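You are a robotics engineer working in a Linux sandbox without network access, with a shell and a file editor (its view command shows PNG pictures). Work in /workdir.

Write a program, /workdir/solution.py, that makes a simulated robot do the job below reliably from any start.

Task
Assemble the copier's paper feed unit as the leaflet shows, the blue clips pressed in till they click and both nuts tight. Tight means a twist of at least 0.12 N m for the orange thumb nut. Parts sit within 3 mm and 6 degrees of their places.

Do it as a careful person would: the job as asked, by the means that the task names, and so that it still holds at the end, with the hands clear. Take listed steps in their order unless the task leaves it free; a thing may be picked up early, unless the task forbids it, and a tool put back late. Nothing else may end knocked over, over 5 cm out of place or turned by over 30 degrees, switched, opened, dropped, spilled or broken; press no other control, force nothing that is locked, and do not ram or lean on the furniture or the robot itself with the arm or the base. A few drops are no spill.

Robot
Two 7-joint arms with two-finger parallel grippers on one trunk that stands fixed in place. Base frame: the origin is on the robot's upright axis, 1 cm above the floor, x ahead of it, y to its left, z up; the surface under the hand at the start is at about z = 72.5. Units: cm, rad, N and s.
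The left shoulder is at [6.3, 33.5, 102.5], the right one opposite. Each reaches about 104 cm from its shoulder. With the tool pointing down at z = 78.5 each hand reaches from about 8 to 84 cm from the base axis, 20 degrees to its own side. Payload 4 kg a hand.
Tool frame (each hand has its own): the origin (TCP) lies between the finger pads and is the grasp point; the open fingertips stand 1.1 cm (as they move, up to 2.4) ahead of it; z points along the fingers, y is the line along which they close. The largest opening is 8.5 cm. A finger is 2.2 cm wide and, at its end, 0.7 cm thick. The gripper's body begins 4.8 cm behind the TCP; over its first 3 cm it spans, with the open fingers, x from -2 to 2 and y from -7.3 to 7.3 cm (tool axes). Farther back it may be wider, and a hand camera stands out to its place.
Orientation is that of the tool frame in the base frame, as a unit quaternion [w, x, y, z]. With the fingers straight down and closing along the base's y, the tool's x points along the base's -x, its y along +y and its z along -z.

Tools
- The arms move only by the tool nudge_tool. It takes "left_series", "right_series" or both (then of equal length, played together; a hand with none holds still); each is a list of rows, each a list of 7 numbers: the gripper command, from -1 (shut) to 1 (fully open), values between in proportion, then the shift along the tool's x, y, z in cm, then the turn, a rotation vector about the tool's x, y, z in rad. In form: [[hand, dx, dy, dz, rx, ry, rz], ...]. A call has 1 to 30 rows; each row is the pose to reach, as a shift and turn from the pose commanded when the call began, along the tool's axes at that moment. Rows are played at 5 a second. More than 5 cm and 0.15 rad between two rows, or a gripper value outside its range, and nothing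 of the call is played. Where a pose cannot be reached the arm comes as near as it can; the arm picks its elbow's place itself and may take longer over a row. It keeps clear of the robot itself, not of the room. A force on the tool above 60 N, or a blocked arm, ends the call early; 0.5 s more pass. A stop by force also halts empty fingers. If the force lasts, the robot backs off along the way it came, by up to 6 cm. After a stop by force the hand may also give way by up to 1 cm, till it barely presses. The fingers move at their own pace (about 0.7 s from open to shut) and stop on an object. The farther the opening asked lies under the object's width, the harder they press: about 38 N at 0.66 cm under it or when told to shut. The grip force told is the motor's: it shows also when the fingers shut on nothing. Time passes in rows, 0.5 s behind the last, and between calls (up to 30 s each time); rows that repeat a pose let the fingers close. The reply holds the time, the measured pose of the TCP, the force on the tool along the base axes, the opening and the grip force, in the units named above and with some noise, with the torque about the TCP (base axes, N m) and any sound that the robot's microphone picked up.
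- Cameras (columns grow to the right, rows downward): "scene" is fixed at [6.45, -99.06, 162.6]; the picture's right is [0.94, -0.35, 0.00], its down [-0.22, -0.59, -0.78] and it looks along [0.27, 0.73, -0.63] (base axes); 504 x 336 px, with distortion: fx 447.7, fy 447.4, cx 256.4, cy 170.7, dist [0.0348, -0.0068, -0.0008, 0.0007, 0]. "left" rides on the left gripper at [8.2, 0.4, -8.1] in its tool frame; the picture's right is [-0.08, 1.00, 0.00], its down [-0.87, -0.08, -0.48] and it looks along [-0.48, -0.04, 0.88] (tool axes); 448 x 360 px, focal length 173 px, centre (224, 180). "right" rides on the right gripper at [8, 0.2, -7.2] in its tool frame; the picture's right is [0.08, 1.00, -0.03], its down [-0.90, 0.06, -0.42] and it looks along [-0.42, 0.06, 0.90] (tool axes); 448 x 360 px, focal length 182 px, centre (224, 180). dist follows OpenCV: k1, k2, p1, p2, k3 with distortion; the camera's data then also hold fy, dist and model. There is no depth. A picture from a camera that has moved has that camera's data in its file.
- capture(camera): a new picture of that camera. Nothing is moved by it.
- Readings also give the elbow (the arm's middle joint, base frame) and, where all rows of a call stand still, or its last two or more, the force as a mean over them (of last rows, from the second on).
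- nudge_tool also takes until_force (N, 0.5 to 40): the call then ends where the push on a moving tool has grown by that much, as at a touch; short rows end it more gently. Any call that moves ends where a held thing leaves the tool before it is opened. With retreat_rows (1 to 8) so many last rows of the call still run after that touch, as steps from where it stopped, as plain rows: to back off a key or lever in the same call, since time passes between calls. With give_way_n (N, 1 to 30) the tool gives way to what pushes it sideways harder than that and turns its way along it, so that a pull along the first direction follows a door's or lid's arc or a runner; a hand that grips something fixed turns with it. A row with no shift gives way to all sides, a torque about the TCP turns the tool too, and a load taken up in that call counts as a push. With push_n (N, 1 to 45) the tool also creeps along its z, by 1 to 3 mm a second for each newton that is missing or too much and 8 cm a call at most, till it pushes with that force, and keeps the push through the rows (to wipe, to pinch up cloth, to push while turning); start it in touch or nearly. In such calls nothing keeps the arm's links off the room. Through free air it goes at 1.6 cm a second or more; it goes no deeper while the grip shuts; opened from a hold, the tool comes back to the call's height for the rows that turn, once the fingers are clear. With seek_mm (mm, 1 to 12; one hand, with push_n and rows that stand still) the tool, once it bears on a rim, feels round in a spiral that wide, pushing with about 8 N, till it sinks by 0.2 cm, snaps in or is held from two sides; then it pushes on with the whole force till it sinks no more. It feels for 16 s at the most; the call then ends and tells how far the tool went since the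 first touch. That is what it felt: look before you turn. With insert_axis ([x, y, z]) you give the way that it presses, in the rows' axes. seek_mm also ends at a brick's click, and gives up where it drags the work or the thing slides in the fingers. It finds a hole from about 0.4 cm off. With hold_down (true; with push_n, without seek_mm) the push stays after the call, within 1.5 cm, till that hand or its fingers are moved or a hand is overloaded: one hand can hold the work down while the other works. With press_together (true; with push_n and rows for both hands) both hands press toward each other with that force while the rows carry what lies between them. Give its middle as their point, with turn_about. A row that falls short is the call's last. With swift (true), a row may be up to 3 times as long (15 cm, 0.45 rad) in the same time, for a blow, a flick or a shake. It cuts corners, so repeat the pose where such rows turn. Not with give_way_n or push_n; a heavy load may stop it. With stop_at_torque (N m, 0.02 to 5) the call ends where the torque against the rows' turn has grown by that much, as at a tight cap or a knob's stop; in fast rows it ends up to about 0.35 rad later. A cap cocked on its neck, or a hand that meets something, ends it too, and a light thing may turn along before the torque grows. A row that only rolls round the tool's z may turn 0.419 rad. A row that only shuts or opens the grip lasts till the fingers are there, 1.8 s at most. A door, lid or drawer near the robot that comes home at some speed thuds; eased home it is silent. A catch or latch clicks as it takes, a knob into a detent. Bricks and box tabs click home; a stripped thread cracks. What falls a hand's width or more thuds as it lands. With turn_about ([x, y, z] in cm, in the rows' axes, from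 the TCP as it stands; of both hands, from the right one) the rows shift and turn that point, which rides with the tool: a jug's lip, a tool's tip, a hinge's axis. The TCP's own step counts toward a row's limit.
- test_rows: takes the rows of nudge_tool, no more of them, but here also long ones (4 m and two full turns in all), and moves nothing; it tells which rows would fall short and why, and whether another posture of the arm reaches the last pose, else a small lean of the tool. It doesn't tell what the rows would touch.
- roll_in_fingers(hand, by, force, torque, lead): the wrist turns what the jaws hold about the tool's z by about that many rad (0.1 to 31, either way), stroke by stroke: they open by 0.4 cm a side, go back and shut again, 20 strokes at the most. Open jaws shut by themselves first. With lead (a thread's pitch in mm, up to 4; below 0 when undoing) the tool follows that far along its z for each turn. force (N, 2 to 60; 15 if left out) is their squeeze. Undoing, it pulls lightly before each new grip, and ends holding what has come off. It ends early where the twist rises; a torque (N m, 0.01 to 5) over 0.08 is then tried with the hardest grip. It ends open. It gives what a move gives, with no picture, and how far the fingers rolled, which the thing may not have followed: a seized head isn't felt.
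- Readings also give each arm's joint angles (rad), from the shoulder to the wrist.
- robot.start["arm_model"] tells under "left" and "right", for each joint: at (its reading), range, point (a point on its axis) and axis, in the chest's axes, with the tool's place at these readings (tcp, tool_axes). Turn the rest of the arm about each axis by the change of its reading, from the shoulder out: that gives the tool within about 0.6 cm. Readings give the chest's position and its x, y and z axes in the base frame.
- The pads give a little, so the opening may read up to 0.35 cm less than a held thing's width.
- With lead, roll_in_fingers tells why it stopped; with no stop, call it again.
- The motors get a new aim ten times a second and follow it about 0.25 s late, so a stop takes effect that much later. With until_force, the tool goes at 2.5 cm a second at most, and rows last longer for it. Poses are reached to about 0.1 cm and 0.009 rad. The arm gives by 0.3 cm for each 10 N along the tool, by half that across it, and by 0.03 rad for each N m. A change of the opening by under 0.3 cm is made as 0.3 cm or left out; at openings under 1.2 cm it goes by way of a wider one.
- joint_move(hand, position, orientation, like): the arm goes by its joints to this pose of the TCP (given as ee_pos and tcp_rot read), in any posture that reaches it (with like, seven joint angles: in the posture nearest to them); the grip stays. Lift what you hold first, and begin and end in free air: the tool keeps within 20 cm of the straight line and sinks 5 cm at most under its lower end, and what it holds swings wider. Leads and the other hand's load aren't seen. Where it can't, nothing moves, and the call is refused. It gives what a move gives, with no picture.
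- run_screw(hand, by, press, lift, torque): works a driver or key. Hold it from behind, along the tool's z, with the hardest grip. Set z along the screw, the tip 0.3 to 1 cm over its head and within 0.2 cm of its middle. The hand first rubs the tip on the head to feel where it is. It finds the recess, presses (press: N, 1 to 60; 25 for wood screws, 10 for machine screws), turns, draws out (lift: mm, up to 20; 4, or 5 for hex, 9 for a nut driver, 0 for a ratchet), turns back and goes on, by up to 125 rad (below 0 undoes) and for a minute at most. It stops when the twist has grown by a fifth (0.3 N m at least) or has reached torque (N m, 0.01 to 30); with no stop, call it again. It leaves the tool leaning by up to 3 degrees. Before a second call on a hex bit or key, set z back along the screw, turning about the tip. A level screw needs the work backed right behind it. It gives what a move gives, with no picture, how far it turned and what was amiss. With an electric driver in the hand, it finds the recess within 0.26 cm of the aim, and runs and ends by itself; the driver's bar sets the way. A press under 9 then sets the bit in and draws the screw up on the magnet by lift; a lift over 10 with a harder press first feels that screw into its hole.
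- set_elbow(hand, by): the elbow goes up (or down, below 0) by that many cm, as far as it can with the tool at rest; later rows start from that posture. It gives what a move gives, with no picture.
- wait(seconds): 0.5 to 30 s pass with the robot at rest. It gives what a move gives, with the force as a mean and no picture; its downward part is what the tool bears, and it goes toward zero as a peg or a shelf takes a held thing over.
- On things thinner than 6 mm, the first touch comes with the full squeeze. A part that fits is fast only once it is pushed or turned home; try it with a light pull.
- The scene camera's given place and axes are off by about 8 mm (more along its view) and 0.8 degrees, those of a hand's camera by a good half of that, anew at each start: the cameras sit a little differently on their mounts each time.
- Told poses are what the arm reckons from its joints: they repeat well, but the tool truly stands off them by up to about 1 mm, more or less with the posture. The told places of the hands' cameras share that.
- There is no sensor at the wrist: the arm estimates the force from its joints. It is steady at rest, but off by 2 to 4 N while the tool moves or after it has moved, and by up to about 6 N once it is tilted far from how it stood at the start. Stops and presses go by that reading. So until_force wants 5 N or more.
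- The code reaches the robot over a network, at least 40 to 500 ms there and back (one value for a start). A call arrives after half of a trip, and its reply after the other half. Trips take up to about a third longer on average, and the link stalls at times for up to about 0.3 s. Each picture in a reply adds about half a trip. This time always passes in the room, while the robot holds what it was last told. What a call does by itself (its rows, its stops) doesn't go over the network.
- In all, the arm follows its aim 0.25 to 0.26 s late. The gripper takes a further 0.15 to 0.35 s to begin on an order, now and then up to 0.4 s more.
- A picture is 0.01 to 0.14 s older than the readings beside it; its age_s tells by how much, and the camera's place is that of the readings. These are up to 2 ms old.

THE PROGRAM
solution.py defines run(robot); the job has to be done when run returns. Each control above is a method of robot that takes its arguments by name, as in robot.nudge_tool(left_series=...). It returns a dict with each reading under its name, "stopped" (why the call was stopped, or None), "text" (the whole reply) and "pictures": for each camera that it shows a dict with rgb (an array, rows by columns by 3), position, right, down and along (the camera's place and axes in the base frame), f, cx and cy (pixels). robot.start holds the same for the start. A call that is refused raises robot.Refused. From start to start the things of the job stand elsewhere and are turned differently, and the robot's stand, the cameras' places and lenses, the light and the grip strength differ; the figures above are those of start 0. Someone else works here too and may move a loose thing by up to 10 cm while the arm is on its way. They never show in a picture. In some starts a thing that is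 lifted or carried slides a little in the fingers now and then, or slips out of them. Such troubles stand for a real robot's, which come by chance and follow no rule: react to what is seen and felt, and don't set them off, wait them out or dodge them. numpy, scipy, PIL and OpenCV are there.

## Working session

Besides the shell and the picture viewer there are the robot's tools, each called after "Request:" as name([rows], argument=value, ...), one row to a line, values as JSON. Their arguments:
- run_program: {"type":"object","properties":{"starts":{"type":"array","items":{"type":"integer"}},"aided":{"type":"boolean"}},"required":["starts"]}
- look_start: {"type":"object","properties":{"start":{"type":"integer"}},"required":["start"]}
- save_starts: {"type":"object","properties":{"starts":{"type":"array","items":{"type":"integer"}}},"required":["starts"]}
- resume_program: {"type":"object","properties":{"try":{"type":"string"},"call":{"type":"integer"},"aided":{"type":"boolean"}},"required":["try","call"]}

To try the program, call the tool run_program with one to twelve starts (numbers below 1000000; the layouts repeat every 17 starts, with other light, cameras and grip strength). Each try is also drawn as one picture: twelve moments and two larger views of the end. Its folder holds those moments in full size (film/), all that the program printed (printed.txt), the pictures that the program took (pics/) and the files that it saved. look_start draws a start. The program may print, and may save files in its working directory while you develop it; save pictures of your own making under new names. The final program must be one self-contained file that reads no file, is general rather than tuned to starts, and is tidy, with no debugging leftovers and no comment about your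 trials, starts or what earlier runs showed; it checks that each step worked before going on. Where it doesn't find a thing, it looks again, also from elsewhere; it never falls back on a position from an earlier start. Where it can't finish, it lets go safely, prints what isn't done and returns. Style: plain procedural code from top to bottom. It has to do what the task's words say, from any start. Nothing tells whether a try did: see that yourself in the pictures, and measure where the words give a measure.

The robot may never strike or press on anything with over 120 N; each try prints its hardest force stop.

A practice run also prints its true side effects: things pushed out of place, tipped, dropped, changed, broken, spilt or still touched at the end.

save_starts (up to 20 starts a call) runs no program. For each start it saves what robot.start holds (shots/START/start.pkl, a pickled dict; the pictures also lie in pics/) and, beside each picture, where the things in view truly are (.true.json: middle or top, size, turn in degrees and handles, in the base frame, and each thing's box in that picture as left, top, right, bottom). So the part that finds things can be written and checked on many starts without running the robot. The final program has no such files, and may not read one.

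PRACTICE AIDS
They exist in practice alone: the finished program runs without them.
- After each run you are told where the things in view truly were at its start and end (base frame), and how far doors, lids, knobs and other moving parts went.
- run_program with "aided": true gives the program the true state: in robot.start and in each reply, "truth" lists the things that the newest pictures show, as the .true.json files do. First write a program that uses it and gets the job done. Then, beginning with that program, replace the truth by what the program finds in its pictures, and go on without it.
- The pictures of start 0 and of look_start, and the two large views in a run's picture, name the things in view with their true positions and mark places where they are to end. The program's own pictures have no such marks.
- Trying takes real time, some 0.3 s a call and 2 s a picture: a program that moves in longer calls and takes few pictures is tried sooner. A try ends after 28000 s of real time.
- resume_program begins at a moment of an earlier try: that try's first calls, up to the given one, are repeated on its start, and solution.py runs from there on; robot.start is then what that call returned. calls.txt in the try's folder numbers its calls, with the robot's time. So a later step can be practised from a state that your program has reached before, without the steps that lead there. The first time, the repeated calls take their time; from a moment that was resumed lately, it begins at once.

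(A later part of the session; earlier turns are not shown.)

```bash
cd /workdir && cat build.sh && wc -l src/*.py && ls dev runs 2>/dev/null | head -150
```

```text
#!/bin/bash
# build.sh [extra dev files]
cd /workdir; cat src/s*.py "$@" > solution.py; python -m py_compile solution.py && wc -l solution.py
  278 src/s1_geom.py
  220 src/s2_see.py
  335 src/s3_move.py
  301 src/s4_find.py
  137 src/s5_plan.py
  262 src/s6_job.py
 1533 total
dev:
base0.py
crop.py
dbg.py
e1.py
e2.py
e3.py
e4.py
e_.py
ed.py
eng0.py
fit_fing.py
fit_frame.py
fit_parts.py
fit_parts2.py
frameP.pkl
lib.py
pics.py
rep.sh
show.py
t_cand.py
t_cand2.py
t_cand3.py
t_cand4.py
t_find.py
t_hand.py
t_hold.py
t_joints.py
t_mosaic.py
t_off.py
t_plan.py
t_post.py
t_rec.py
t_slide.py
t_spring.py
t_start.py
t_z.py
x1.py
x2.py
x3.py
x4.py
x5.py
x6.py
x7.py

runs:
002_start0
003_start0
004_start0
006_start0
007_start0
008_start0
008_start13
009_start0
009_start13
009_start8
010_start0
010_start3
011_start0
012_start0
012_start13
012_start16
012_start2
012_start5
012_start8
013_start0
013_start13
013_start17
013_start2
013_start22
013_start25
014_start0
014_start1
014_start13
014_start2
014_start5
014_start8
015_start1
015_start1001
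015_start3
015_start6
015_start7
015_start999009
016_start1
016_start8
```

```bash
cd /workdir && cat src/s1_geom.py
```

```text
"""Assembles the copier's paper feed unit. Units: cm, rad, N. Poses are 4 x 4 matrices.

The frame's own axes: x to the robot's right, y away from the robot, z up from the board.
"""
from contextlib import suppress
from itertools import islice, product
from types import SimpleNamespace as Record

import cv2
import numpy as np
from numpy.linalg import inv, norm
from scipy.spatial.transform import Rotation

X, Y, Z = np.eye(3)
DOWN = np.diag([-1.0, 1.0, -1.0, 1.0])
job = Record()


# ---------------------------------------------------------------- poses

def unit(v):
    return v / np.maximum(norm(v, axis=-1, keepdims=True), 1e-12)


def shift(v):
    pose = np.eye(4)
    pose[:3, 3] = v
    return pose


def turn(v):
    pose = np.eye(4)
    pose[:3, :3] = cv2.Rodrigues(np.array(v, float))[0]
    return pose


def nudged(x):
    return shift(x[:3]) @ turn(x[3:6])


def at(pose):
    return pose[:3, 3].copy()


def attitude(pose):
    return shift(-at(pose)) @ pose


def turned(pose, v):
    """The pose turned about base axes through its own origin."""
    return shift(at(pose)) @ turn(v) @ attitude(pose)


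def turn_of(pose):
    return Rotation.from_matrix(pose[:3, :3]).as_rotvec()


def angle_of(pose):
    return np.arccos(np.clip(np.trace(pose) / 2 - 1, -1, 1))


def lean_of(pose):
    return np.arccos(np.clip(-pose[2, 2], -1, 1))


def backed(pose, distance):
    return pose @ shift(-Z * distance)


def swing(a, b):
    """The shortest turn that takes direction a to direction b."""
    return unit(np.cross(a, b)) * np.arctan2(norm(np.cross(a, b)), a @ b)


def heading(v):
    return np.arctan2(v[1], v[0])


def apply(pose, points):
    return np.asarray(points, float) @ pose[:3, :3].T + pose[:3, 3]


def grid(*axes):
    return np.stack(np.meshgrid(*axes, indexing="ij"), -1).reshape(-1, len(axes)).astype(float)


def span(half, step):
    return np.arange(-round(half / step), round(half / step) + 1) * step


# ---------------------------------------------------------------- shapes

def prism(colour, corners, low, high, axis=2):
    """A convex solid: its planes, and its edges as (start, end, one face's normal, the other's)."""
    corners = np.asarray(corners, float)
    low, high = sorted((low, high))

    def lift(flat, height):
        return np.roll(np.c_[flat, np.full(len(flat), height)], axis + 1, 1)

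    along = np.roll(corners, -1, 0) - corners
    side = lift(unit(along[:, ::-1] * [1, -1]), 0.0)
    side *= np.sign(side[0] @ lift(corners - corners.mean(0), 0.0)[0])
    up, foot, top = lift(0 * corners, 1.0), lift(corners, low), lift(corners, high)
    edges = [(foot, np.roll(foot, -1, 0), side, -up), (top, np.roll(top, -1, 0), side, up),
             (foot, top, side, np.roll(side, 1, 0))]
    return Record(colour=colour, normals=np.r_[side, up[:1], -up[:1]], offsets=np.r_[(side * foot).sum(1), high, -low],
                  edges=np.vstack([np.stack(e, 1) for e in edges]))


def box(colour, x0, x1, y0, y1, z0, z1):
    return prism(colour, [(x0, y0), (x1, y0), (x1, y1), (x0, y1)], z0, z1)


def slab(colour, x, y, z0, z1):
    return box(colour, -x, x, -y, y, z0, z1)


def rod(colour, radius, low, high, axis=2, centre=(0, 0), sides=24):
    angle = np.arange(sides) * 2 * np.pi / sides
    return prism(colour, centre + radius * np.c_[np.cos(angle), np.sin(angle)], low, high, axis)


def hole(radius, face, centre=(0, 0)):
    return rod("hole", radius, face * 1.01, face * 1.02, centre=centre, sides=16)


def outside(shape, points):
    """How far each point lies outside the shape; below zero inside."""
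    return np.maximum.reduceat(points @ shape.normals.T - shape.offsets, shape.first, axis=1).min(1)


def blocked(shape, points, eye, margin=-0.003):
    """Whether the shape cuts the line of sight from each point to the eye."""
    height = points @ shape.normals.T - shape.offsets - margin
    rate = (eye - points) @ shape.normals.T + 1e-12
    cut = -height / rate
    enter = np.maximum.reduceat(np.where(rate < 0, cut, 0), shape.first, axis=1)
    leave = np.minimum.reduceat(np.where(rate > 0, cut, 1), shape.first, axis=1)
    return (enter < leave).any(1)


def make_shape(solids, gap, scale=1.0):
    """Joins solids and sets points along the edges of the whole."""
    shape = Record(normals=np.vstack([s.normals for s in solids]),
                   offsets=scale * np.concatenate([s.offsets for s in solids]),
                   first=np.cumsum([0] + [len(s.offsets) for s in solids[:-1]]))
    start, end, one, other = np.vstack([s.edges for s in solids]).transpose(1, 0, 2)
    length = norm(end - start, axis=1)
    count = np.maximum(1, np.round(length / gap)).astype(int)
    edge = np.repeat(np.arange(len(count)), count)
    share = np.concatenate([(np.arange(c) + 0.5) / c for c in count])[:, None]
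    points = scale * (start[edge] * (1 - share) + end[edge] * share)
    filled = sum(outside(shape, points + 0.004 * (a * one[edge] + b * other[edge])) < 0
                 for a, b in ((1, 1), (1, -1), (-1, 1)))
    real = filled % 2 == 0
    edge = edge[real]
    shape.points, shape.hollow, shape.one, shape.other = points[real], filled[real] == 2, one[edge], other[edge]
    shape.steps = scale * ((end - start) / count[:, None])[edge]
    shape.smooth = (shape.one * shape.other).sum(1) > 0.8
    shape.colours = np.repeat([s.colour for s in solids], [len(s.edges) for s in solids])[edge]
    shape.corners = scale * np.unique(start, axis=0)
    shape.low, shape.high = shape.corners.min(0), shape.corners.max(0)
    shape.by_colour = {}
    for colour in {s.colour for s in solids}:
        same = [s for s in solids if s.colour == colour]
        shape.by_colour[colour] = shape if len(same) == len(solids) else make_shape(same, 10, scale)
    return shape


SIDES = (-1, 1)
WALL_X, WALL_TOP, SLOT_Y, SLOT_FLOOR, STUD_X, POST_TOP, STUD_TOP = 9.5, 4.8, 2.4, 2.4, 6.8, 5.45, 6.7
SLOTS = [(a * WALL_X, b * SLOT_Y) for a in SIDES for b in SIDES]
SEATS = {  # where the parts go, in the leaflet's order
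    "spring": [(0, -SLOT_Y, 1.2)],
    "pad": [(0, -SLOT_Y, 2.1)],
    "bearing": [(x, y, 3.3) for x, y in SLOTS],
    "green shaft": [(0, -SLOT_Y, 3.8)],
    "black shaft": [(0, SLOT_Y, 3.8)],
    "clip": [(x, y, 5.22) for x, y in SLOTS],
    "guide": [(0, 0, 6.03)],
    "nut": [(a * STUD_X, 0, 6.6) for a in SIDES],
}
LONG, ROUND = ("green shaft", "black shaft", "guide"), ("spring", "nut")


def frame_solids():
    solids = [slab("steel", 12.8, 5.2, 0, 0.6), rod("black", 0.34, 0.6, 1.4, centre=(0, -SLOT_Y), sides=12)]
    for a in SIDES:
        wall = a * (WALL_X - 0.4), a * (WALL_X + 0.4)
        solids += [box("black", *wall, -4.8, 4.8, 0.6, SLOT_FLOOR),
                   box("black", *wall, -1.54, 1.54, SLOT_FLOOR, WALL_TOP),
                   box("black", a * 2.05, a * 2.4, -SLOT_Y - 1.3, -SLOT_Y + 1.3, 0.6, 2.3),
                   rod("steel", 0.52, 0.6, POST_TOP, centre=(a * STUD_X, 0), sides=6),
                   rod("steel", 0.25, POST_TOP, STUD_TOP, centre=(a * STUD_X, 0), sides=12)]
        for b in SIDES:
            solids += [box("black", *wall, b * 3.26, b * 4.8, SLOT_FLOOR, WALL_TOP),
                       box("black", a * 1.51, a * 2.05, b * 0.95 - SLOT_Y, b * 1.3 - SLOT_Y, 0.6, 2.3)]
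    return solids


def fixture_solids():
    """The wooden blocks, rests and strips on the board."""
    solids = [box("wood", -4.2, -3.8, -11.2, -10.8, 0, 0.9), box("wood", 2.8, 5.2, -11.6, -10.4, 0, 0.8)]
    solids += [box("wood", x - 0.5, x + 0.5, 0.6, 3.2, 0, 0.9) for x in (-29.2, -19.6)]
    for a in SIDES:
        solids += [box("wood", -6, 6, a * 5.2, a * 5.9, 0, 0.5), box("wood", a * 12.8, a * 13.6, -3, 3, 0, 0.5)]
        solids += [box("wood", a * (x - 0.4), a * (x + 0.4), 8.2, 10.8, 0, 3.2) for x in (19.5, 34)]
        solids += [box("wood", a * (x - 0.7), a * (x + 0.7), y - 0.25, y + 0.25, 0, 0.5)
                   for x in (18.5, 24) for y in (-3.8, -6.25)]
    return solids


def room_solids():
    """The board, the table and the leaflet on its stand."""
    return [box("wood", -40, 40, -18.4, 15.5, -3, 0), slab("wood", 90, 60, -30, -0.6),
            prism("white", [(18, -1), (38.5, 29), (48, -1)], -26.5, 26.5, 0)]


def shaft_solids(colour, rollers):
    solids = [rod("steel", 0.4, -10.75, 11.7, 0, sides=16), rod("white", 2.35, 10.75, 11.35, 0, sides=32)]
    solids += [rod("steel", 0.65, a * 8.3, a * 8.65, 0, sides=16) for a in SIDES]
    return solids + [rod(colour, 1.29, low, high, 0) for low, high in rollers]


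def part_solids():
    bearing = [slab("white", 0.46, 0.8, -0.9, 0.1)]
    for a in SIDES:
        bearing += [box("white", -0.46, 0.46, a * 0.445, a * 0.8, 0.1, 0.9),
                    box("white", a * 0.46, a * 0.755, -1.1, 1.1, -0.9, 0.1)]
        bearing += [box("white", a * 0.46, a * 0.755, b * 0.445, b * 1.1, 0.1, 0.9) for b in SIDES]
    return {
        "spring": [rod("steel", 0.66, -0.6, 0.6), hole(0.48, 0.6), hole(0.48, -0.6)],
        "pad": [slab("black", 2.0, 0.9, -0.3, 0.2), slab("cork", 1.8, 0.8, 0.2, 0.3)],
        "bearing": bearing,
        "green shaft": shaft_solids("green", [(-1.68, 1.68)]),
        "black shaft": shaft_solids("black", [(-5.33, -3.08), (3.08, 5.33)]),
        "clip": [slab("blue", 0.68, 1.5, -0.42, -0.06), slab("blue", 0.57, 0.88, -0.06, 0.96),
                 slab("blue", 0.36, 0.78, -0.96, -0.42)],
        "guide": [slab("grey", 8.2, 1.5, -0.58, -0.17), slab("grey", 3.98, 0.19, -0.17, 0.58)]
                 + [hole(0.27, -0.16, (a * STUD_X, 0)) for a in SIDES],
        "nut": [rod("orange", 0.99, -0.25, 0.74, sides=32), rod("orange", 0.65, -0.74, -0.25),
                hole(0.28, 0.74), hole(0.28, -0.74)],
    }


def fingertip(opening):
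    """How far the fingertips stand ahead of the TCP."""
    return np.sqrt(5.75 ** 2 - (opening / 2 - 0.57) ** 2) - 3.3


def finger_solids(opening):
    tip, inner = fingertip(opening), opening / 2
    return [box("black", -1.07, 0.9, a * inner, a * (inner + 0.75), tip - 3.75, tip - 0.05) for a in SIDES]


def hand_solids(opening):
    tip, inner = fingertip(opening), opening / 2
    solids = [box("black", -2.0, 2.0, -3.8, 3.8, -10.3, -5.0), rod("black", 4.0, -14, -9.5, sides=12)]
    for a in SIDES:
        def side(corners, half):
            return prism("black", np.array(corners) * [a, 1], -half, half, 0)
        solids += [box("black", -1.1, 1.1, a * inner, a * (inner + 0.8), tip - 3.75, tip),
                   box("black", -0.8, 0.8, a * (inner + 0.8), a * (inner + 1.45), tip - 3.75, tip - 1.2),
                   side([(inner + 0.1, tip - 3.75), (inner + 1.4, tip - 3.2), (inner + 3.2, tip - 4.7),
                         (7.0, -5.8 - 0.65 * inner), (3.0, -9.0), (inner + 0.1, tip - 5.0)], 1.35),
                   side([(inner + 0.15, tip - 3.85), (inner + 1.35, tip - 3.85), (2.0, -7.8), (0.6, -7.8)], 1.95)]
    return solids


def arm_solids(opening, lens):
    """The gripper with its camera and the wrist behind it."""
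    return hand_solids(opening) + [
        box("black", -5.3, -2, -2, 2, -12, -8.2), box("white", 0, 8, -4.6, 4.6, -18, -12.5),
        box("black", 3, lens[0] + 2.4, lens[1] - 1.6, lens[1] + 1.6, -12.5, lens[2] + 0.3),
        rod("white", 5.0, -36, -13, sides=8)]
```

```bash
cd /workdir && cat src/s6_job.py
```

```text
# ---------------------------------------------------------------- taking and fitting a part

ENTRY = {  # how far above its seat a part can first touch, and below what height it has found its way in
    "spring": (0.8, 0.35), "pad": (0.5, 0.25), "bearing": (2.4, 0.4), "green shaft": (1.05, 0.42),
    "black shaft": (1.05, 0.3), "clip": (0.54, 0.38), "guide": (1.25, 0.35), "nut": (0.84, 0.6),
}
THREAD, PITCH, THREAD_TURN = 0.5, 0.08, 25.0  # how far a nut goes down, how far per turn, and the least it turns
PATIENCE = 9  # setbacks in a row


def pick(plan):
    arm, part = plan.arm, plan.part
    arm.opening = 8.5
    travel(arm, backed(part.pose @ plan.grip, HOVER))
    if part.kind != "spring":  # its open coils show no clear outline from the side
        seen = refine(part.shape, part.pose, [snap(arm)], [0.15, 0.15, 0.005, 1e-4, 1e-4, 0.02],
                      screens=neighbours(at(part.pose), 4, part))
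        log("hover", job.count, at(seen.pose) - at(part.pose), seen.agree, seen.score / part.score)
        if seen.agree < 0.55 * part.agree or norm(at(seen.pose) - at(part.pose)) > 0.4:
            raise Setback(f"the {part.kind} has moved")
        part.pose = seen.pose
    grasp, arm.opening = part.pose @ plan.grip, plan.width + plan.spare
    play(arm, [arm.pose] + path(arm, [backed(grasp, 2.5)], 1.5))
    if not glide(arm, grasp, 0.5, until_force=8) and norm(at(measured(arm)) - at(grasp)) > 0.2:
        raise Setback(f"the fingers met something beside the {part.kind}")
    width = set_opening(arm, max(plan.width - 0.9, 0))
    log("grip", width, plan.width, float(reading(arm, "gripper_force")))
    if not -0.35 < width - plan.width < 0.15 or width < 0.2:
        set_opening(arm, max(width + 0.4, plan.width + plan.spare))
        raise Setback(f"the fingers missed the {part.kind}")
    arm.held, arm.width, arm.taken_from = part, width, part.pose
    arm.in_hand = shift(at(inv(measured(arm)) @ grasp) * [1, 0, 1]) @ inv(plan.grip)
    glide(arm, shift(Z * 1.5) @ arm.pose, 0.8)


def check_hold(arm):
    """Measures how the part sits in the fingers, and gives the picture."""
    part, view = arm.held, snap(arm)
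    in_tool = [Record(**{**vars(view), "tool": np.eye(4)})]
    firm = refine(part.shape, arm.in_hand, in_tool, [0.012, 0.012, 0.012, 0.002, 0.002, 0.002])
    sunk = sweep(part.shape, [arm.in_hand], in_tool, -np.arange(0.1, 0.8, 0.03)[:, None] * view.tool[2, :3])[0]
    slid = refine(part.shape, sunk.pose, in_tool, [0.012, 0.012, 0.1, 0.002, 0.02, 0.002])
    fit = slid if slid.score > 1.1 * firm.score + 0.7 and slid.agree > max(firm.agree + 0.1, 0.75) else firm
    log("hold", view.n, *[(at(f.pose - arm.in_hand).round(2).tolist(), round(float(turn_of(f.pose @ inv(arm.in_hand))[1]), 2), round(float(f.score), 1), round(float(f.agree), 2)) for f in (firm, slid)], "SLID" if fit is slid else "", truly(Record(**{**vars(part), "pose": view.tool @ fit.pose})))
    arm.in_hand, part.pose = fit.pose, view.tool @ fit.pose
    return view


def aim(arm, seat):
    """The tool's pose that puts the held part in its seat, by one picture of both the part and the frame."""
    view, screens = check_hold(arm), neighbours(at(job.frame.pose), 12, job.frame)

    def moved(x):
        return shift(at(seat)) @ nudged(x) @ shift(-at(seat))

    x, agree = adjust([(view, lambda view, placed: frame_outline(view, placed, screens))],
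                      lambda x: [inv(camera(view)) @ moved(x) @ job.frame.pose], [0.1] * 3 + [0.002, 0.002, 0.005],
                      (6, 4, 3, 2, 1.5))
    log("frame", x, agree)
    if agree[0] < 0.5 or norm(x[:3]) > 0.35:
        job.frame_known = False
        raise Setback("the frame has moved")
    goal = moved(x) @ seat @ inv(arm.in_hand)
    if not hand_fits(arm, goal, arm.width, -0.2):
        raise Setback(f"the {arm.held.kind} sits badly in the fingers")
    return goal


def lower(arm, goal):
    """Goes down toward the goal till something bears, and gives the height left."""
    glide(arm, shift(-Z * 0.35) @ goal, 0.15, until_force=6)
    log("lowered", at(measured(arm)) - at(goal))
    return measured(arm)[2, 3] - goal[2, 3]


def feel_rim(arm, goal, entry):
    """Touches the rim beside a shallow seat with the held part, and gives the goal at its true height."""
    beside = goal @ shift(Y * 0.45)
    glide(arm, shift(Z * (entry + 0.4)) @ beside)
    goal = shift(Z * np.clip(lower(arm, beside) - entry, -0.3, 0.3)) @ goal
    log("rim", at(goal)[2] - at(beside)[2])
    glide(arm, shift(Z * (entry + 0.25)) @ goal @ shift(Y * 0.45))
    return goal


def feel_in(arm, goal, enough):
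    """Lowers the held part. While it bears on a rim, it circles under a light push till it sinks in."""
    height = lower(arm, goal)
    for radius in (0.06, 0.1, 0.14, 0.18, 0.23, 0.28):
        if height < enough:
            break
        play(arm, [shift([radius * np.cos(a), radius * np.sin(a), height - 0.18]) @ goal for a in np.arange(10) * 0.7])
        log("ring", radius, at(measured(arm)) - at(goal), reading(arm, "wrist_force"))
        if measured(arm)[2, 3] - goal[2, 3] < height - 0.07:
            glide(arm, shift(Z * (height - 0.2)) @ goal)
            height = lower(arm, goal)
    return height < enough


def let_go(arm):
    arm.held.pose, arm.held = measured(arm) @ arm.in_hand, None
    set_opening(arm, arm.width + 0.6)
    glide(arm, backed(arm.pose, HOVER), 1.0)


def press_clip(arm):
    for force in (38, 45, 45):
        if not any(sound in job.sounds for sound in ("snap", "click")):
            play(arm, [arm.pose] * 10, push_n=force)
            log("push", force, job.sounds)
    if not any(sound in job.sounds for sound in ("snap", "click")):
        raise Setback("the clip did not click")


def tighten_nut(arm, goal):
    """Runs the nut down its stud till the twist has risen twice, as a single rise may be noise."""
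    rolled, rises = 0.0, 0
    for _ in range(10):
        torque = 0.3 if rolled < 2 * THREAD_TURN else 0.2  # weak pads slip under the higher one
        job.reply = job.robot.roll_in_fingers(hand=arm.name, by=31, torque=torque, lead=10 * PITCH)
        rolled += job.reply["fingers rolled"]
        arm.pose, arm.opening = measured(arm), arm.width + 0.8
        log("roll", rolled, at(measured(arm)) - at(goal), job.reply["stopped"], job.reply.get("heard"), peek(arm))
        stopped = job.reply["stopped"] or ""
        if "nothing" in stopped:
            raise Setback("the nut came off its stud")
        if "rose to the torque" in stopped or "turns too hard" in stopped:
            rises += 1 if rolled > THREAD_TURN else 0.5
        if rises >= 2:
            return
        play(arm, [shift(at(goal) + Z * max(THREAD - rolled * PITCH / (2 * np.pi), 0.1)) @ attitude(arm.pose)])
    job.setbacks = PATIENCE
    raise Setback("the nut did not come tight")


def sits(part, views):
    """Whether the pictures show a part where it was put."""
    seen = refine(part.shape, part.pose, views, [0.05] * 3 + [0.01] * 3, screens=neighbours(at(part.pose), 12, part))
    log("sits", part.kind, job.count, at(seen.pose) - at(part.pose), seen.score, seen.agree, truly(part))
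    return seen.agree > 0.35 and norm(at(seen.pose) - at(part.pose)) < 0.3


def fit_part(plan):
    arm, part = plan.arm, plan.part
    (entry, enough), job.sounds = job.scale * np.array(ENTRY[part.kind]), ""
    for _ in range(2):
        travel(arm, shift(Z * (entry + 1.5)) @ plan.target @ inv(arm.in_hand))
        goal = aim(arm, plan.target)
        glide(arm, shift(Z * (entry + 0.5)) @ goal, 0.5)
        goal = aim(arm, plan.target)
        if part.kind in ("pad", "clip", "nut"):
            goal = feel_rim(arm, goal, entry)
        glide(arm, shift(Z * (entry + 0.25)) @ goal)
        if feel_in(arm, goal, enough):
            break
        glide(arm, shift(Z * (entry + 1.5)) @ goal, 0.5)
    else:
        raise Setback(f"the {part.kind} did not go in")
    if part.kind == "clip":
        press_clip(arm)
    if part.kind == "nut":
        tighten_nut(arm, goal)
    let_go(arm)
    part.pose, part.slack = goal @ arm.in_hand, 0.25 * ("shaft" in part.kind)
    if not (part.kind in ("clip", "nut") or sits(part, [snap(arm)])
            or sits(part, look_closely(at(part.pose), 16, 0.2) or [snap(arm)])):
        forget(part)
        raise Setback(f"the {part.kind} is not in its seat")
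    part.pose, part.seat = plan.target, min(SEATS[part.kind], key=lambda seat: norm(at(seat_pose(seat) - plan.target)))


def set_down(arm, place):
    travel(arm, shift(Z * 1.5) @ place @ inv(arm.in_hand))
    check_hold(arm)
    goal = place @ inv(arm.in_hand)
    glide(arm, shift(Z * 0.6) @ goal, 0.5)
    if lower(arm, goal) > 0.2:
        lower(arm, goal)
    let_go(arm)


def recover(arm):
    """Frees a hand after a setback: what it holds goes back where it lay, and what it lost counts as missing."""
    try:
        if arm.held and reading(arm, "gripper_width") > arm.opening + 0.2:
            glide(arm, shift(Z * 3) @ arm.pose, 1.0)
            set_down(arm, arm.taken_from)
    except (Setback, job.robot.Refused):
        pass
    if arm.held:
        part, arm.held = arm.held, None
        part.pose = measured(arm) @ arm.in_hand
        forget(part)
        if reading(arm, "gripper_width") > arm.opening + 0.2:
            glide(arm, shift(Z * (job.frame.pose[2, 3] - part.pose[2, 3])) @ arm.pose, 0.3, until_force=6)
        set_opening(arm, arm.width + 0.6)
    if arm.pose[2, 3] < job.frame.pose[2, 3] + 12:
        glide(arm, backed(arm.pose, 3), 1.0)


# ---------------------------------------------------------------- the job

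def seat_pose(seat):
    return job.frame.pose @ shift(job.scale * np.array(seat))


def open_seats(kind):
    return [seat_pose(seat) for seat in SEATS[kind] if all(part.seat != seat for part in job.parts)]


def advance(kind):
    """Fits one part of this kind, or makes one move that is needed before that."""
    if not job.frame_known:
        find_frame()
        survey()
    if not loose(kind):
        search(kind)
    part = inspect(loose(kind)[-1 - job.setbacks // 2 % len(loose(kind))])
    seats = [(seat, 0.05 * norm(at(seat) - at(part.pose))) for seat in open_seats(kind)]
    pinches = PINCHES[kind] if kind in LONG else PINCHES[kind][:1]
    plan = rest_of(part) == 0 and plan_move(part, seats, pinches, [0] if kind == "nut" else [0, 0.2])
    if plan:
        log("plan fit", plan.arm.name, at(inv(plan.grip)), split(plan.arm, part.pose @ plan.grip)[3:], split(plan.arm, plan.target @ plan.grip)[3:])
        pick(plan)
        fit_part(plan)
        return
    plan = plan_righting(part) or plan_shifting(part)
    for other in loose_neighbours(part, 3.5):
        plan = plan or plan_shifting(inspect(other))
    if not plan:
        raise Setback(f"no hand can take the {kind}")
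    log("plan move", plan.part.kind, plan.arm.name, plan.width, at(inv(plan.grip)), split(plan.arm, plan.part.pose @ plan.grip)[3:], split(plan.arm, plan.target @ plan.grip))
    pick(plan)
    set_down(plan.arm, plan.target)


def assemble():
    """Fits the parts in the leaflet's order, and stops at the first kind that cannot be fitted."""
    for kind in SEATS:
        for _ in range(12 + 6 * len(SEATS[kind])):
            if not open_seats(kind) or job.setbacks >= PATIENCE:
                break
            checkpoint(kind)
            try:
                advance(kind)
                job.setbacks = 0
            except (Setback, job.robot.Refused) as setback:
                log("SETBACK", setback)
                job.setbacks, job.trouble = job.setbacks + 1, setback
                for arm in job.arms:
                    recover(arm)
        if open_seats(kind):
            return


def run(robot):
    set_up(robot)
    assemble()
    for arm in job.arms:
        park(arm)
    left = [f"{len(open_seats(kind))} x {kind}" for kind in SEATS if open_seats(kind)]
    print(f"Not fitted: {', '.join(left)} ({job.trouble})." if left else "The feed unit is assembled.")
```

```bash
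cd /workdir && cat src/s2_see.py
```

```text
# ---------------------------------------------------------------- pictures

BARE_BOARD = np.array([p for p in grid(span(34, 2), span(14, 1) - 1.5, [0]) if abs(p[0]) > 14 or abs(p[1]) > 7])


def make_view(arm, picture):
    """A picture with the tool's pose and the maps that shapes are matched against."""
    tool = told_pose(picture) @ inv(arm.told_mount)
    opening = round(max(job.reply[arm.name + "_gripper_width"], 0.0), 2)
    image = cv2.GaussianBlur(np.asarray(picture["rgb"], np.float32), (0, 0), 0.5) * arm.balance
    return Record(arm=arm, tool=tool, opening=opening, image=image, f=picture["f"], maps={},
                  centre=np.array([picture["cx"], picture["cy"]]) - 0.5, hand=make_shape(hand_solids(opening), 10))


def told_pose(picture):
    u, _, vt = np.linalg.svd(np.array([picture["right"], picture["down"], picture["along"]]).T)
    pose = shift(picture["position"])
    pose[:3, :3] = u @ vt
    return pose


def snap(arm):
    return make_view(arm, job.robot.capture(camera=arm.name)["pictures"][arm.name])


def camera(view):
    return view.tool @ view.arm.mount


def pixels(view, seen):
    """Where points given in the camera's axes show in the picture."""
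    return seen[..., :2] / np.maximum(seen[..., 2:], 0.5) * view.f + view.centre


def in_sight(view, seen, margin=0.1):
    """Which of these points lie in the picture and are not behind the gripper."""
    good = (seen[:, 2] > 2) & (np.abs(pixels(view, seen) - view.centre) < view.centre - 3).all(1)
    good[good] = ~blocked(view.hand, apply(view.arm.mount, seen[good]), at(view.arm.mount), margin)
    return good


def sample(image, uv, mode=cv2.INTER_LINEAR):
    return cv2.remap(image, uv.astype(np.float32), None, mode, borderMode=cv2.BORDER_REPLICATE)


def ramp(value, low, high):
    return np.clip((value - low) / (high - low), 0, 1)


def on_board(view, image):
    """The image's values where it shows the board."""
    seen = apply(inv(camera(view)) @ job.frame.pose, BARE_BOARD)
    return np.append(sample(image, pixels(view, seen)[None])[0][in_sight(view, seen)], np.median(image[:180:4, ::4]))


def likeness(view, colour):
    """How much each pixel looks like a colour, from 0 to 1; None for colours that tell nothing."""
    if colour not in view.maps:
        r, g, b = view.image.transpose(2, 0, 1) + 10
        level = np.median(g[:180:4, ::4])
        if colour == "black":
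            like = ramp(np.maximum(r, b) / level, 0.75, 0.3)
        elif colour == "hole":
            like = ramp(g / level, 1.0, 0.3)
        elif colour == "blue":
            like = ramp((b - r) / (b + r), 0.08, 0.3)
        elif colour == "green":
            like = ramp((g - np.maximum(r, b)) / g, 0.04, 0.2)
        elif colour == "orange":
            like = ramp((r - g) / (r + g), 0.04, 0.2) * ramp((r - b) / (r + b), 0.2, 0.45)
        elif colour == "glint":
            contrast = cv2.morphologyEx(np.log(b), cv2.MORPH_GRADIENT, np.ones((7, 7)))
            like = likeness(view, "pale") * ramp(contrast, 0.2, 0.45)
        elif colour == "warm":
            like = ramp((r - b) / (r + b), 0.17, 0.27)
        elif colour == "pale":
            tint = cv2.GaussianBlur((b - r) / (b + r), (0, 0), 0.8)
            like = ramp(tint - np.median(on_board(view, tint)), 0.025, 0.07) * ramp(tint, 0.25, 0.15)
        else:
            like = None
        view.maps[colour] = like
    return view.maps[colour]


def outline(shape, view, placed, screens=()):
    """The edge points of a shape, placed in the camera's axes, that the picture shows."""
    eye = at(inv(placed))
    sight = unit(eye - shape.points)
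    one, other = (sight * shape.one).sum(1), (sight * shape.other).sum(1)
    i = np.flatnonzero(np.where(shape.smooth, one * other < 0, (one > 0) | (other > 0) | shape.hollow))
    i = i[in_sight(view, apply(placed, shape.points[i]))]
    i = i[~blocked(shape, shape.points[i], eye)]
    for screen in screens:
        to_screen = inv(screen.pose) @ camera(view)
        i = i[~blocked(screen.shape, apply(to_screen @ placed, shape.points[i]), at(to_screen), 0.1)]
    points, out = shape.points[i], unit(shape.one[i] + shape.other[i])
    uv = pixels(view, apply(placed, points))
    along = pixels(view, apply(placed, points + shape.steps[i])) - uv
    normal = unit(along[:, ::-1] * [1, -1])
    normal[((pixels(view, apply(placed, points + 0.01 * out)) - uv) * normal).sum(1) < 0] *= -1
    rim = one[i] * other[i] < 0
    for colour, same in shape.by_colour.items():
        k = rim & (shape.colours[i] == colour)
        rim[k] = ~blocked(same, eye + 5 * (points[k] + 0.05 * out[k] - eye), eye)
    return Record(points=points, uv=uv, normal=normal, length=norm(along, axis=1), rim=rim, colours=shape.colours[i])


def select(edge, keep):
    return Record(**{name: value[keep] for name, value in vars(edge).items()})


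def find_edges(view, edge, reach):
    """For each edge point: how far along its normal the picture has an edge, and how clear that is."""
    steps = span(reach + 1, 0.5)
    lines = edge.uv[:, None] + steps[:, None] * edge.normal[:, None]
    aside = 0.8 * edge.normal[:, None, ::-1] * [1, -1]
    profile = sum(sample(view.image, lines + k * aside, cv2.INTER_CUBIC) for k in (-1, 0, 1)) / 3
    slope = norm(profile[:, 2:] - profile[:, :-2], axis=2) / np.sqrt(3)
    merit = slope[:, 1:-1] * ((slope[:, 1:-1] >= slope[:, 2:]) & (slope[:, 1:-1] > slope[:, :-2]))
    for colour in set(edge.colours[edge.rim]):
        if likeness(view, colour) is not None:
            k = edge.rim & (edge.colours == colour)
            inner, outer = (sample(likeness(view, colour), lines[k, 2:-2] + d * edge.normal[k, None]) for d in (-1.3, 1.3))
            merit[k] *= ramp(inner - outer, 0, 0.2)
    best = (np.sqrt(merit) * np.exp(-0.5 * (steps[2:-2] / reach) ** 2)).argmax(1)
    rows = np.arange(len(best))
    a, b, c = (slope[rows, best + k] for k in range(3))
    peak = np.clip(0.25 * (a - c) / np.minimum(a - 2 * b + c, -1e-6), -0.25, 0.25)
    glare = 0.09 * np.sign((profile[rows, best + 3] - profile[rows, best + 1]).sum(1))
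    return steps[best + 2] + peak + glare, ramp(merit[rows, best], 2, 20)


def adjust(sights, place, spread, reaches, x=None):
    """Finds the numbers x that lay outlines on the pictures' edges.

    sights: (view, function that gives the outline of a placed shape); place(x): the placing for each sight;
    spread: how far each number is expected to lie from zero. Also gives the share of edge points that agree.
    """
    x = np.zeros(len(spread)) if x is None else x
    prior = np.asarray(spread, float) ** -2
    agree = np.zeros(len(sights))
    for reach in reaches:
        placed = np.array(place(x))
        change = np.array([(np.array(place(x + 1e-5 * e)) - placed)[:, :3] / 1e-5 for e in np.eye(len(x))])
        rows = []
        for k, (view, trace) in enumerate(sights):
            edge = trace(view, placed[k])
            if len(edge.uv):
                miss, clear = find_edges(view, edge, reach)
                seen = apply(placed[k], edge.points)
                pull = np.c_[edge.normal, -(edge.normal * seen[:, :2]).sum(1) / seen[:, 2]] * view.f / seen[:, 2:]
                lever = pull[:, :, None] * np.c_[edge.points, np.ones(len(seen))][:, None]
                rows.append((lever.reshape(-1, 12) @ change[:, k].reshape(-1, 12).T, miss,
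                             clear * np.minimum(edge.length, 2), np.full(len(miss), k)))
        if not rows:
            break
        slope, miss, weight, owner = (np.concatenate(column) for column in zip(*rows))
        step = np.zeros(len(x))
        for width in max(0.3, reach / 5) * np.array([4, 2, 1.5, 1, 1, 1]):
            w = 2 * weight / (1 + ((miss - slope @ step) / width) ** 2)
            step = np.linalg.solve(slope.T @ (slope * w[:, None]) + np.diag(prior), slope.T @ (w * miss) - prior * x)
        x = x + step
        fits = (np.abs(miss - slope @ step) < 0.7) & (weight > 0.1)
        agree = np.bincount(owner, fits, len(sights)) / np.maximum(np.bincount(owner, None, len(sights)), 20)
    return x, agree


# ---------------------------------------------------------------- the cameras and the frame

def finger_outline(view, placed):
    bare = Record(**{**vars(view), "hand": make_shape(hand_solids(view.opening)[:1], 10)})
    edge = outline(make_shape(finger_solids(view.opening), 0.1), bare, placed)
    free = (edge.points[:, 2] > fingertip(view.opening) - 0.6) | (np.abs(edge.points[:, 1]) < view.opening / 2 + 0.01)
    return select(edge, edge.rim & free)


def frame_outline(view, placed, screens=()):
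    edge = outline(job.frame.shape, view, placed, screens)
    return select(edge, edge.rim & (edge.colours == "black"))


def mount_from_fingers(view):
    """Corrects the camera's place on the hand by where the fingers show in its picture."""
    arm = view.arm
    edge = finger_outline(view, inv(arm.mount))
    offsets = grid(span(0.9, 0.1), span(0.9, 0.1), span(3.6, 0.15))
    uv = pixels(view, apply(inv(arm.mount), edge.points) - offsets[:, None])
    shade = np.log(cv2.GaussianBlur(view.image.mean(2), (0, 0), 1.0) + 30)
    score = np.minimum(sample(shade, uv + 2 * edge.normal) - sample(shade, uv - 2 * edge.normal), 0.5).mean(1)
    rough = arm.mount @ shift(offsets[score.argmax()])
    x, agree = adjust([(view, finger_outline)], lambda x: [inv(rough @ shift(x))], [0.3] * 3, [3, 2, 1.5])
    if agree[0] > 0.6:
        arm.mount = rough @ shift(x)
    return agree[0]


def spot_frame(view, height):
    """Finds the frame in a picture from afar, by its black walls and brackets; None if it isn't there."""
    dark = np.r_[grid([-9.2, 9.2], span(4, 1), [1.5]), grid([-9.2, 9.2], [-3.9, -0.8, 0.8, 3.9], [3.7]),
                 grid([-2.1, 2.1], [-3.2, -2.6, -2.0, -1.4], [1.4])]
    light = np.r_[grid(span(4, 2), [1.5, 3.5], [0.6]), grid([-9.2, 9.2], [-7.5, 8.5], [0]),
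                  grid([-14.5, 14.5, -4.6, 4.6], [-3.5, -1.5], [0.6])]
    shade = cv2.GaussianBlur(likeness(view, "black"), (0, 0), 1.2)
    spots = grid(np.arange(25, 90, 0.6), span(36, 0.6), [height])
    spots = spots[in_sight(view, apply(inv(camera(view)), spots), 1.0)]
    guesses = []
    for yaw in -np.pi / 2 + span(0.56, 0.07):
        a, b = (sample(shade, pixels(view, apply(inv(camera(view)), apply(turn(Z * yaw), p) + spots[:, None]))).mean(1)
                for p in (dark, light))
        guesses.append(((a - b).max(), yaw, (a - b).argmax()))
    found = []
    for _, yaw, spot in sorted(guesses)[-3:]:
        def pose(x):
            return shift(spots[spot] + x[:3]) @ turn(Z * (yaw + x[3]))
        x, agree = adjust([(view, frame_outline)], lambda x: [inv(camera(view)) @ pose(x)], [1, 1, 2, 0.1],
                          [6, 5, 4, 3, 2, 1.5])
        found.append((agree[0], pose(x)))
    return max(found, key=lambda f: f[0])
```

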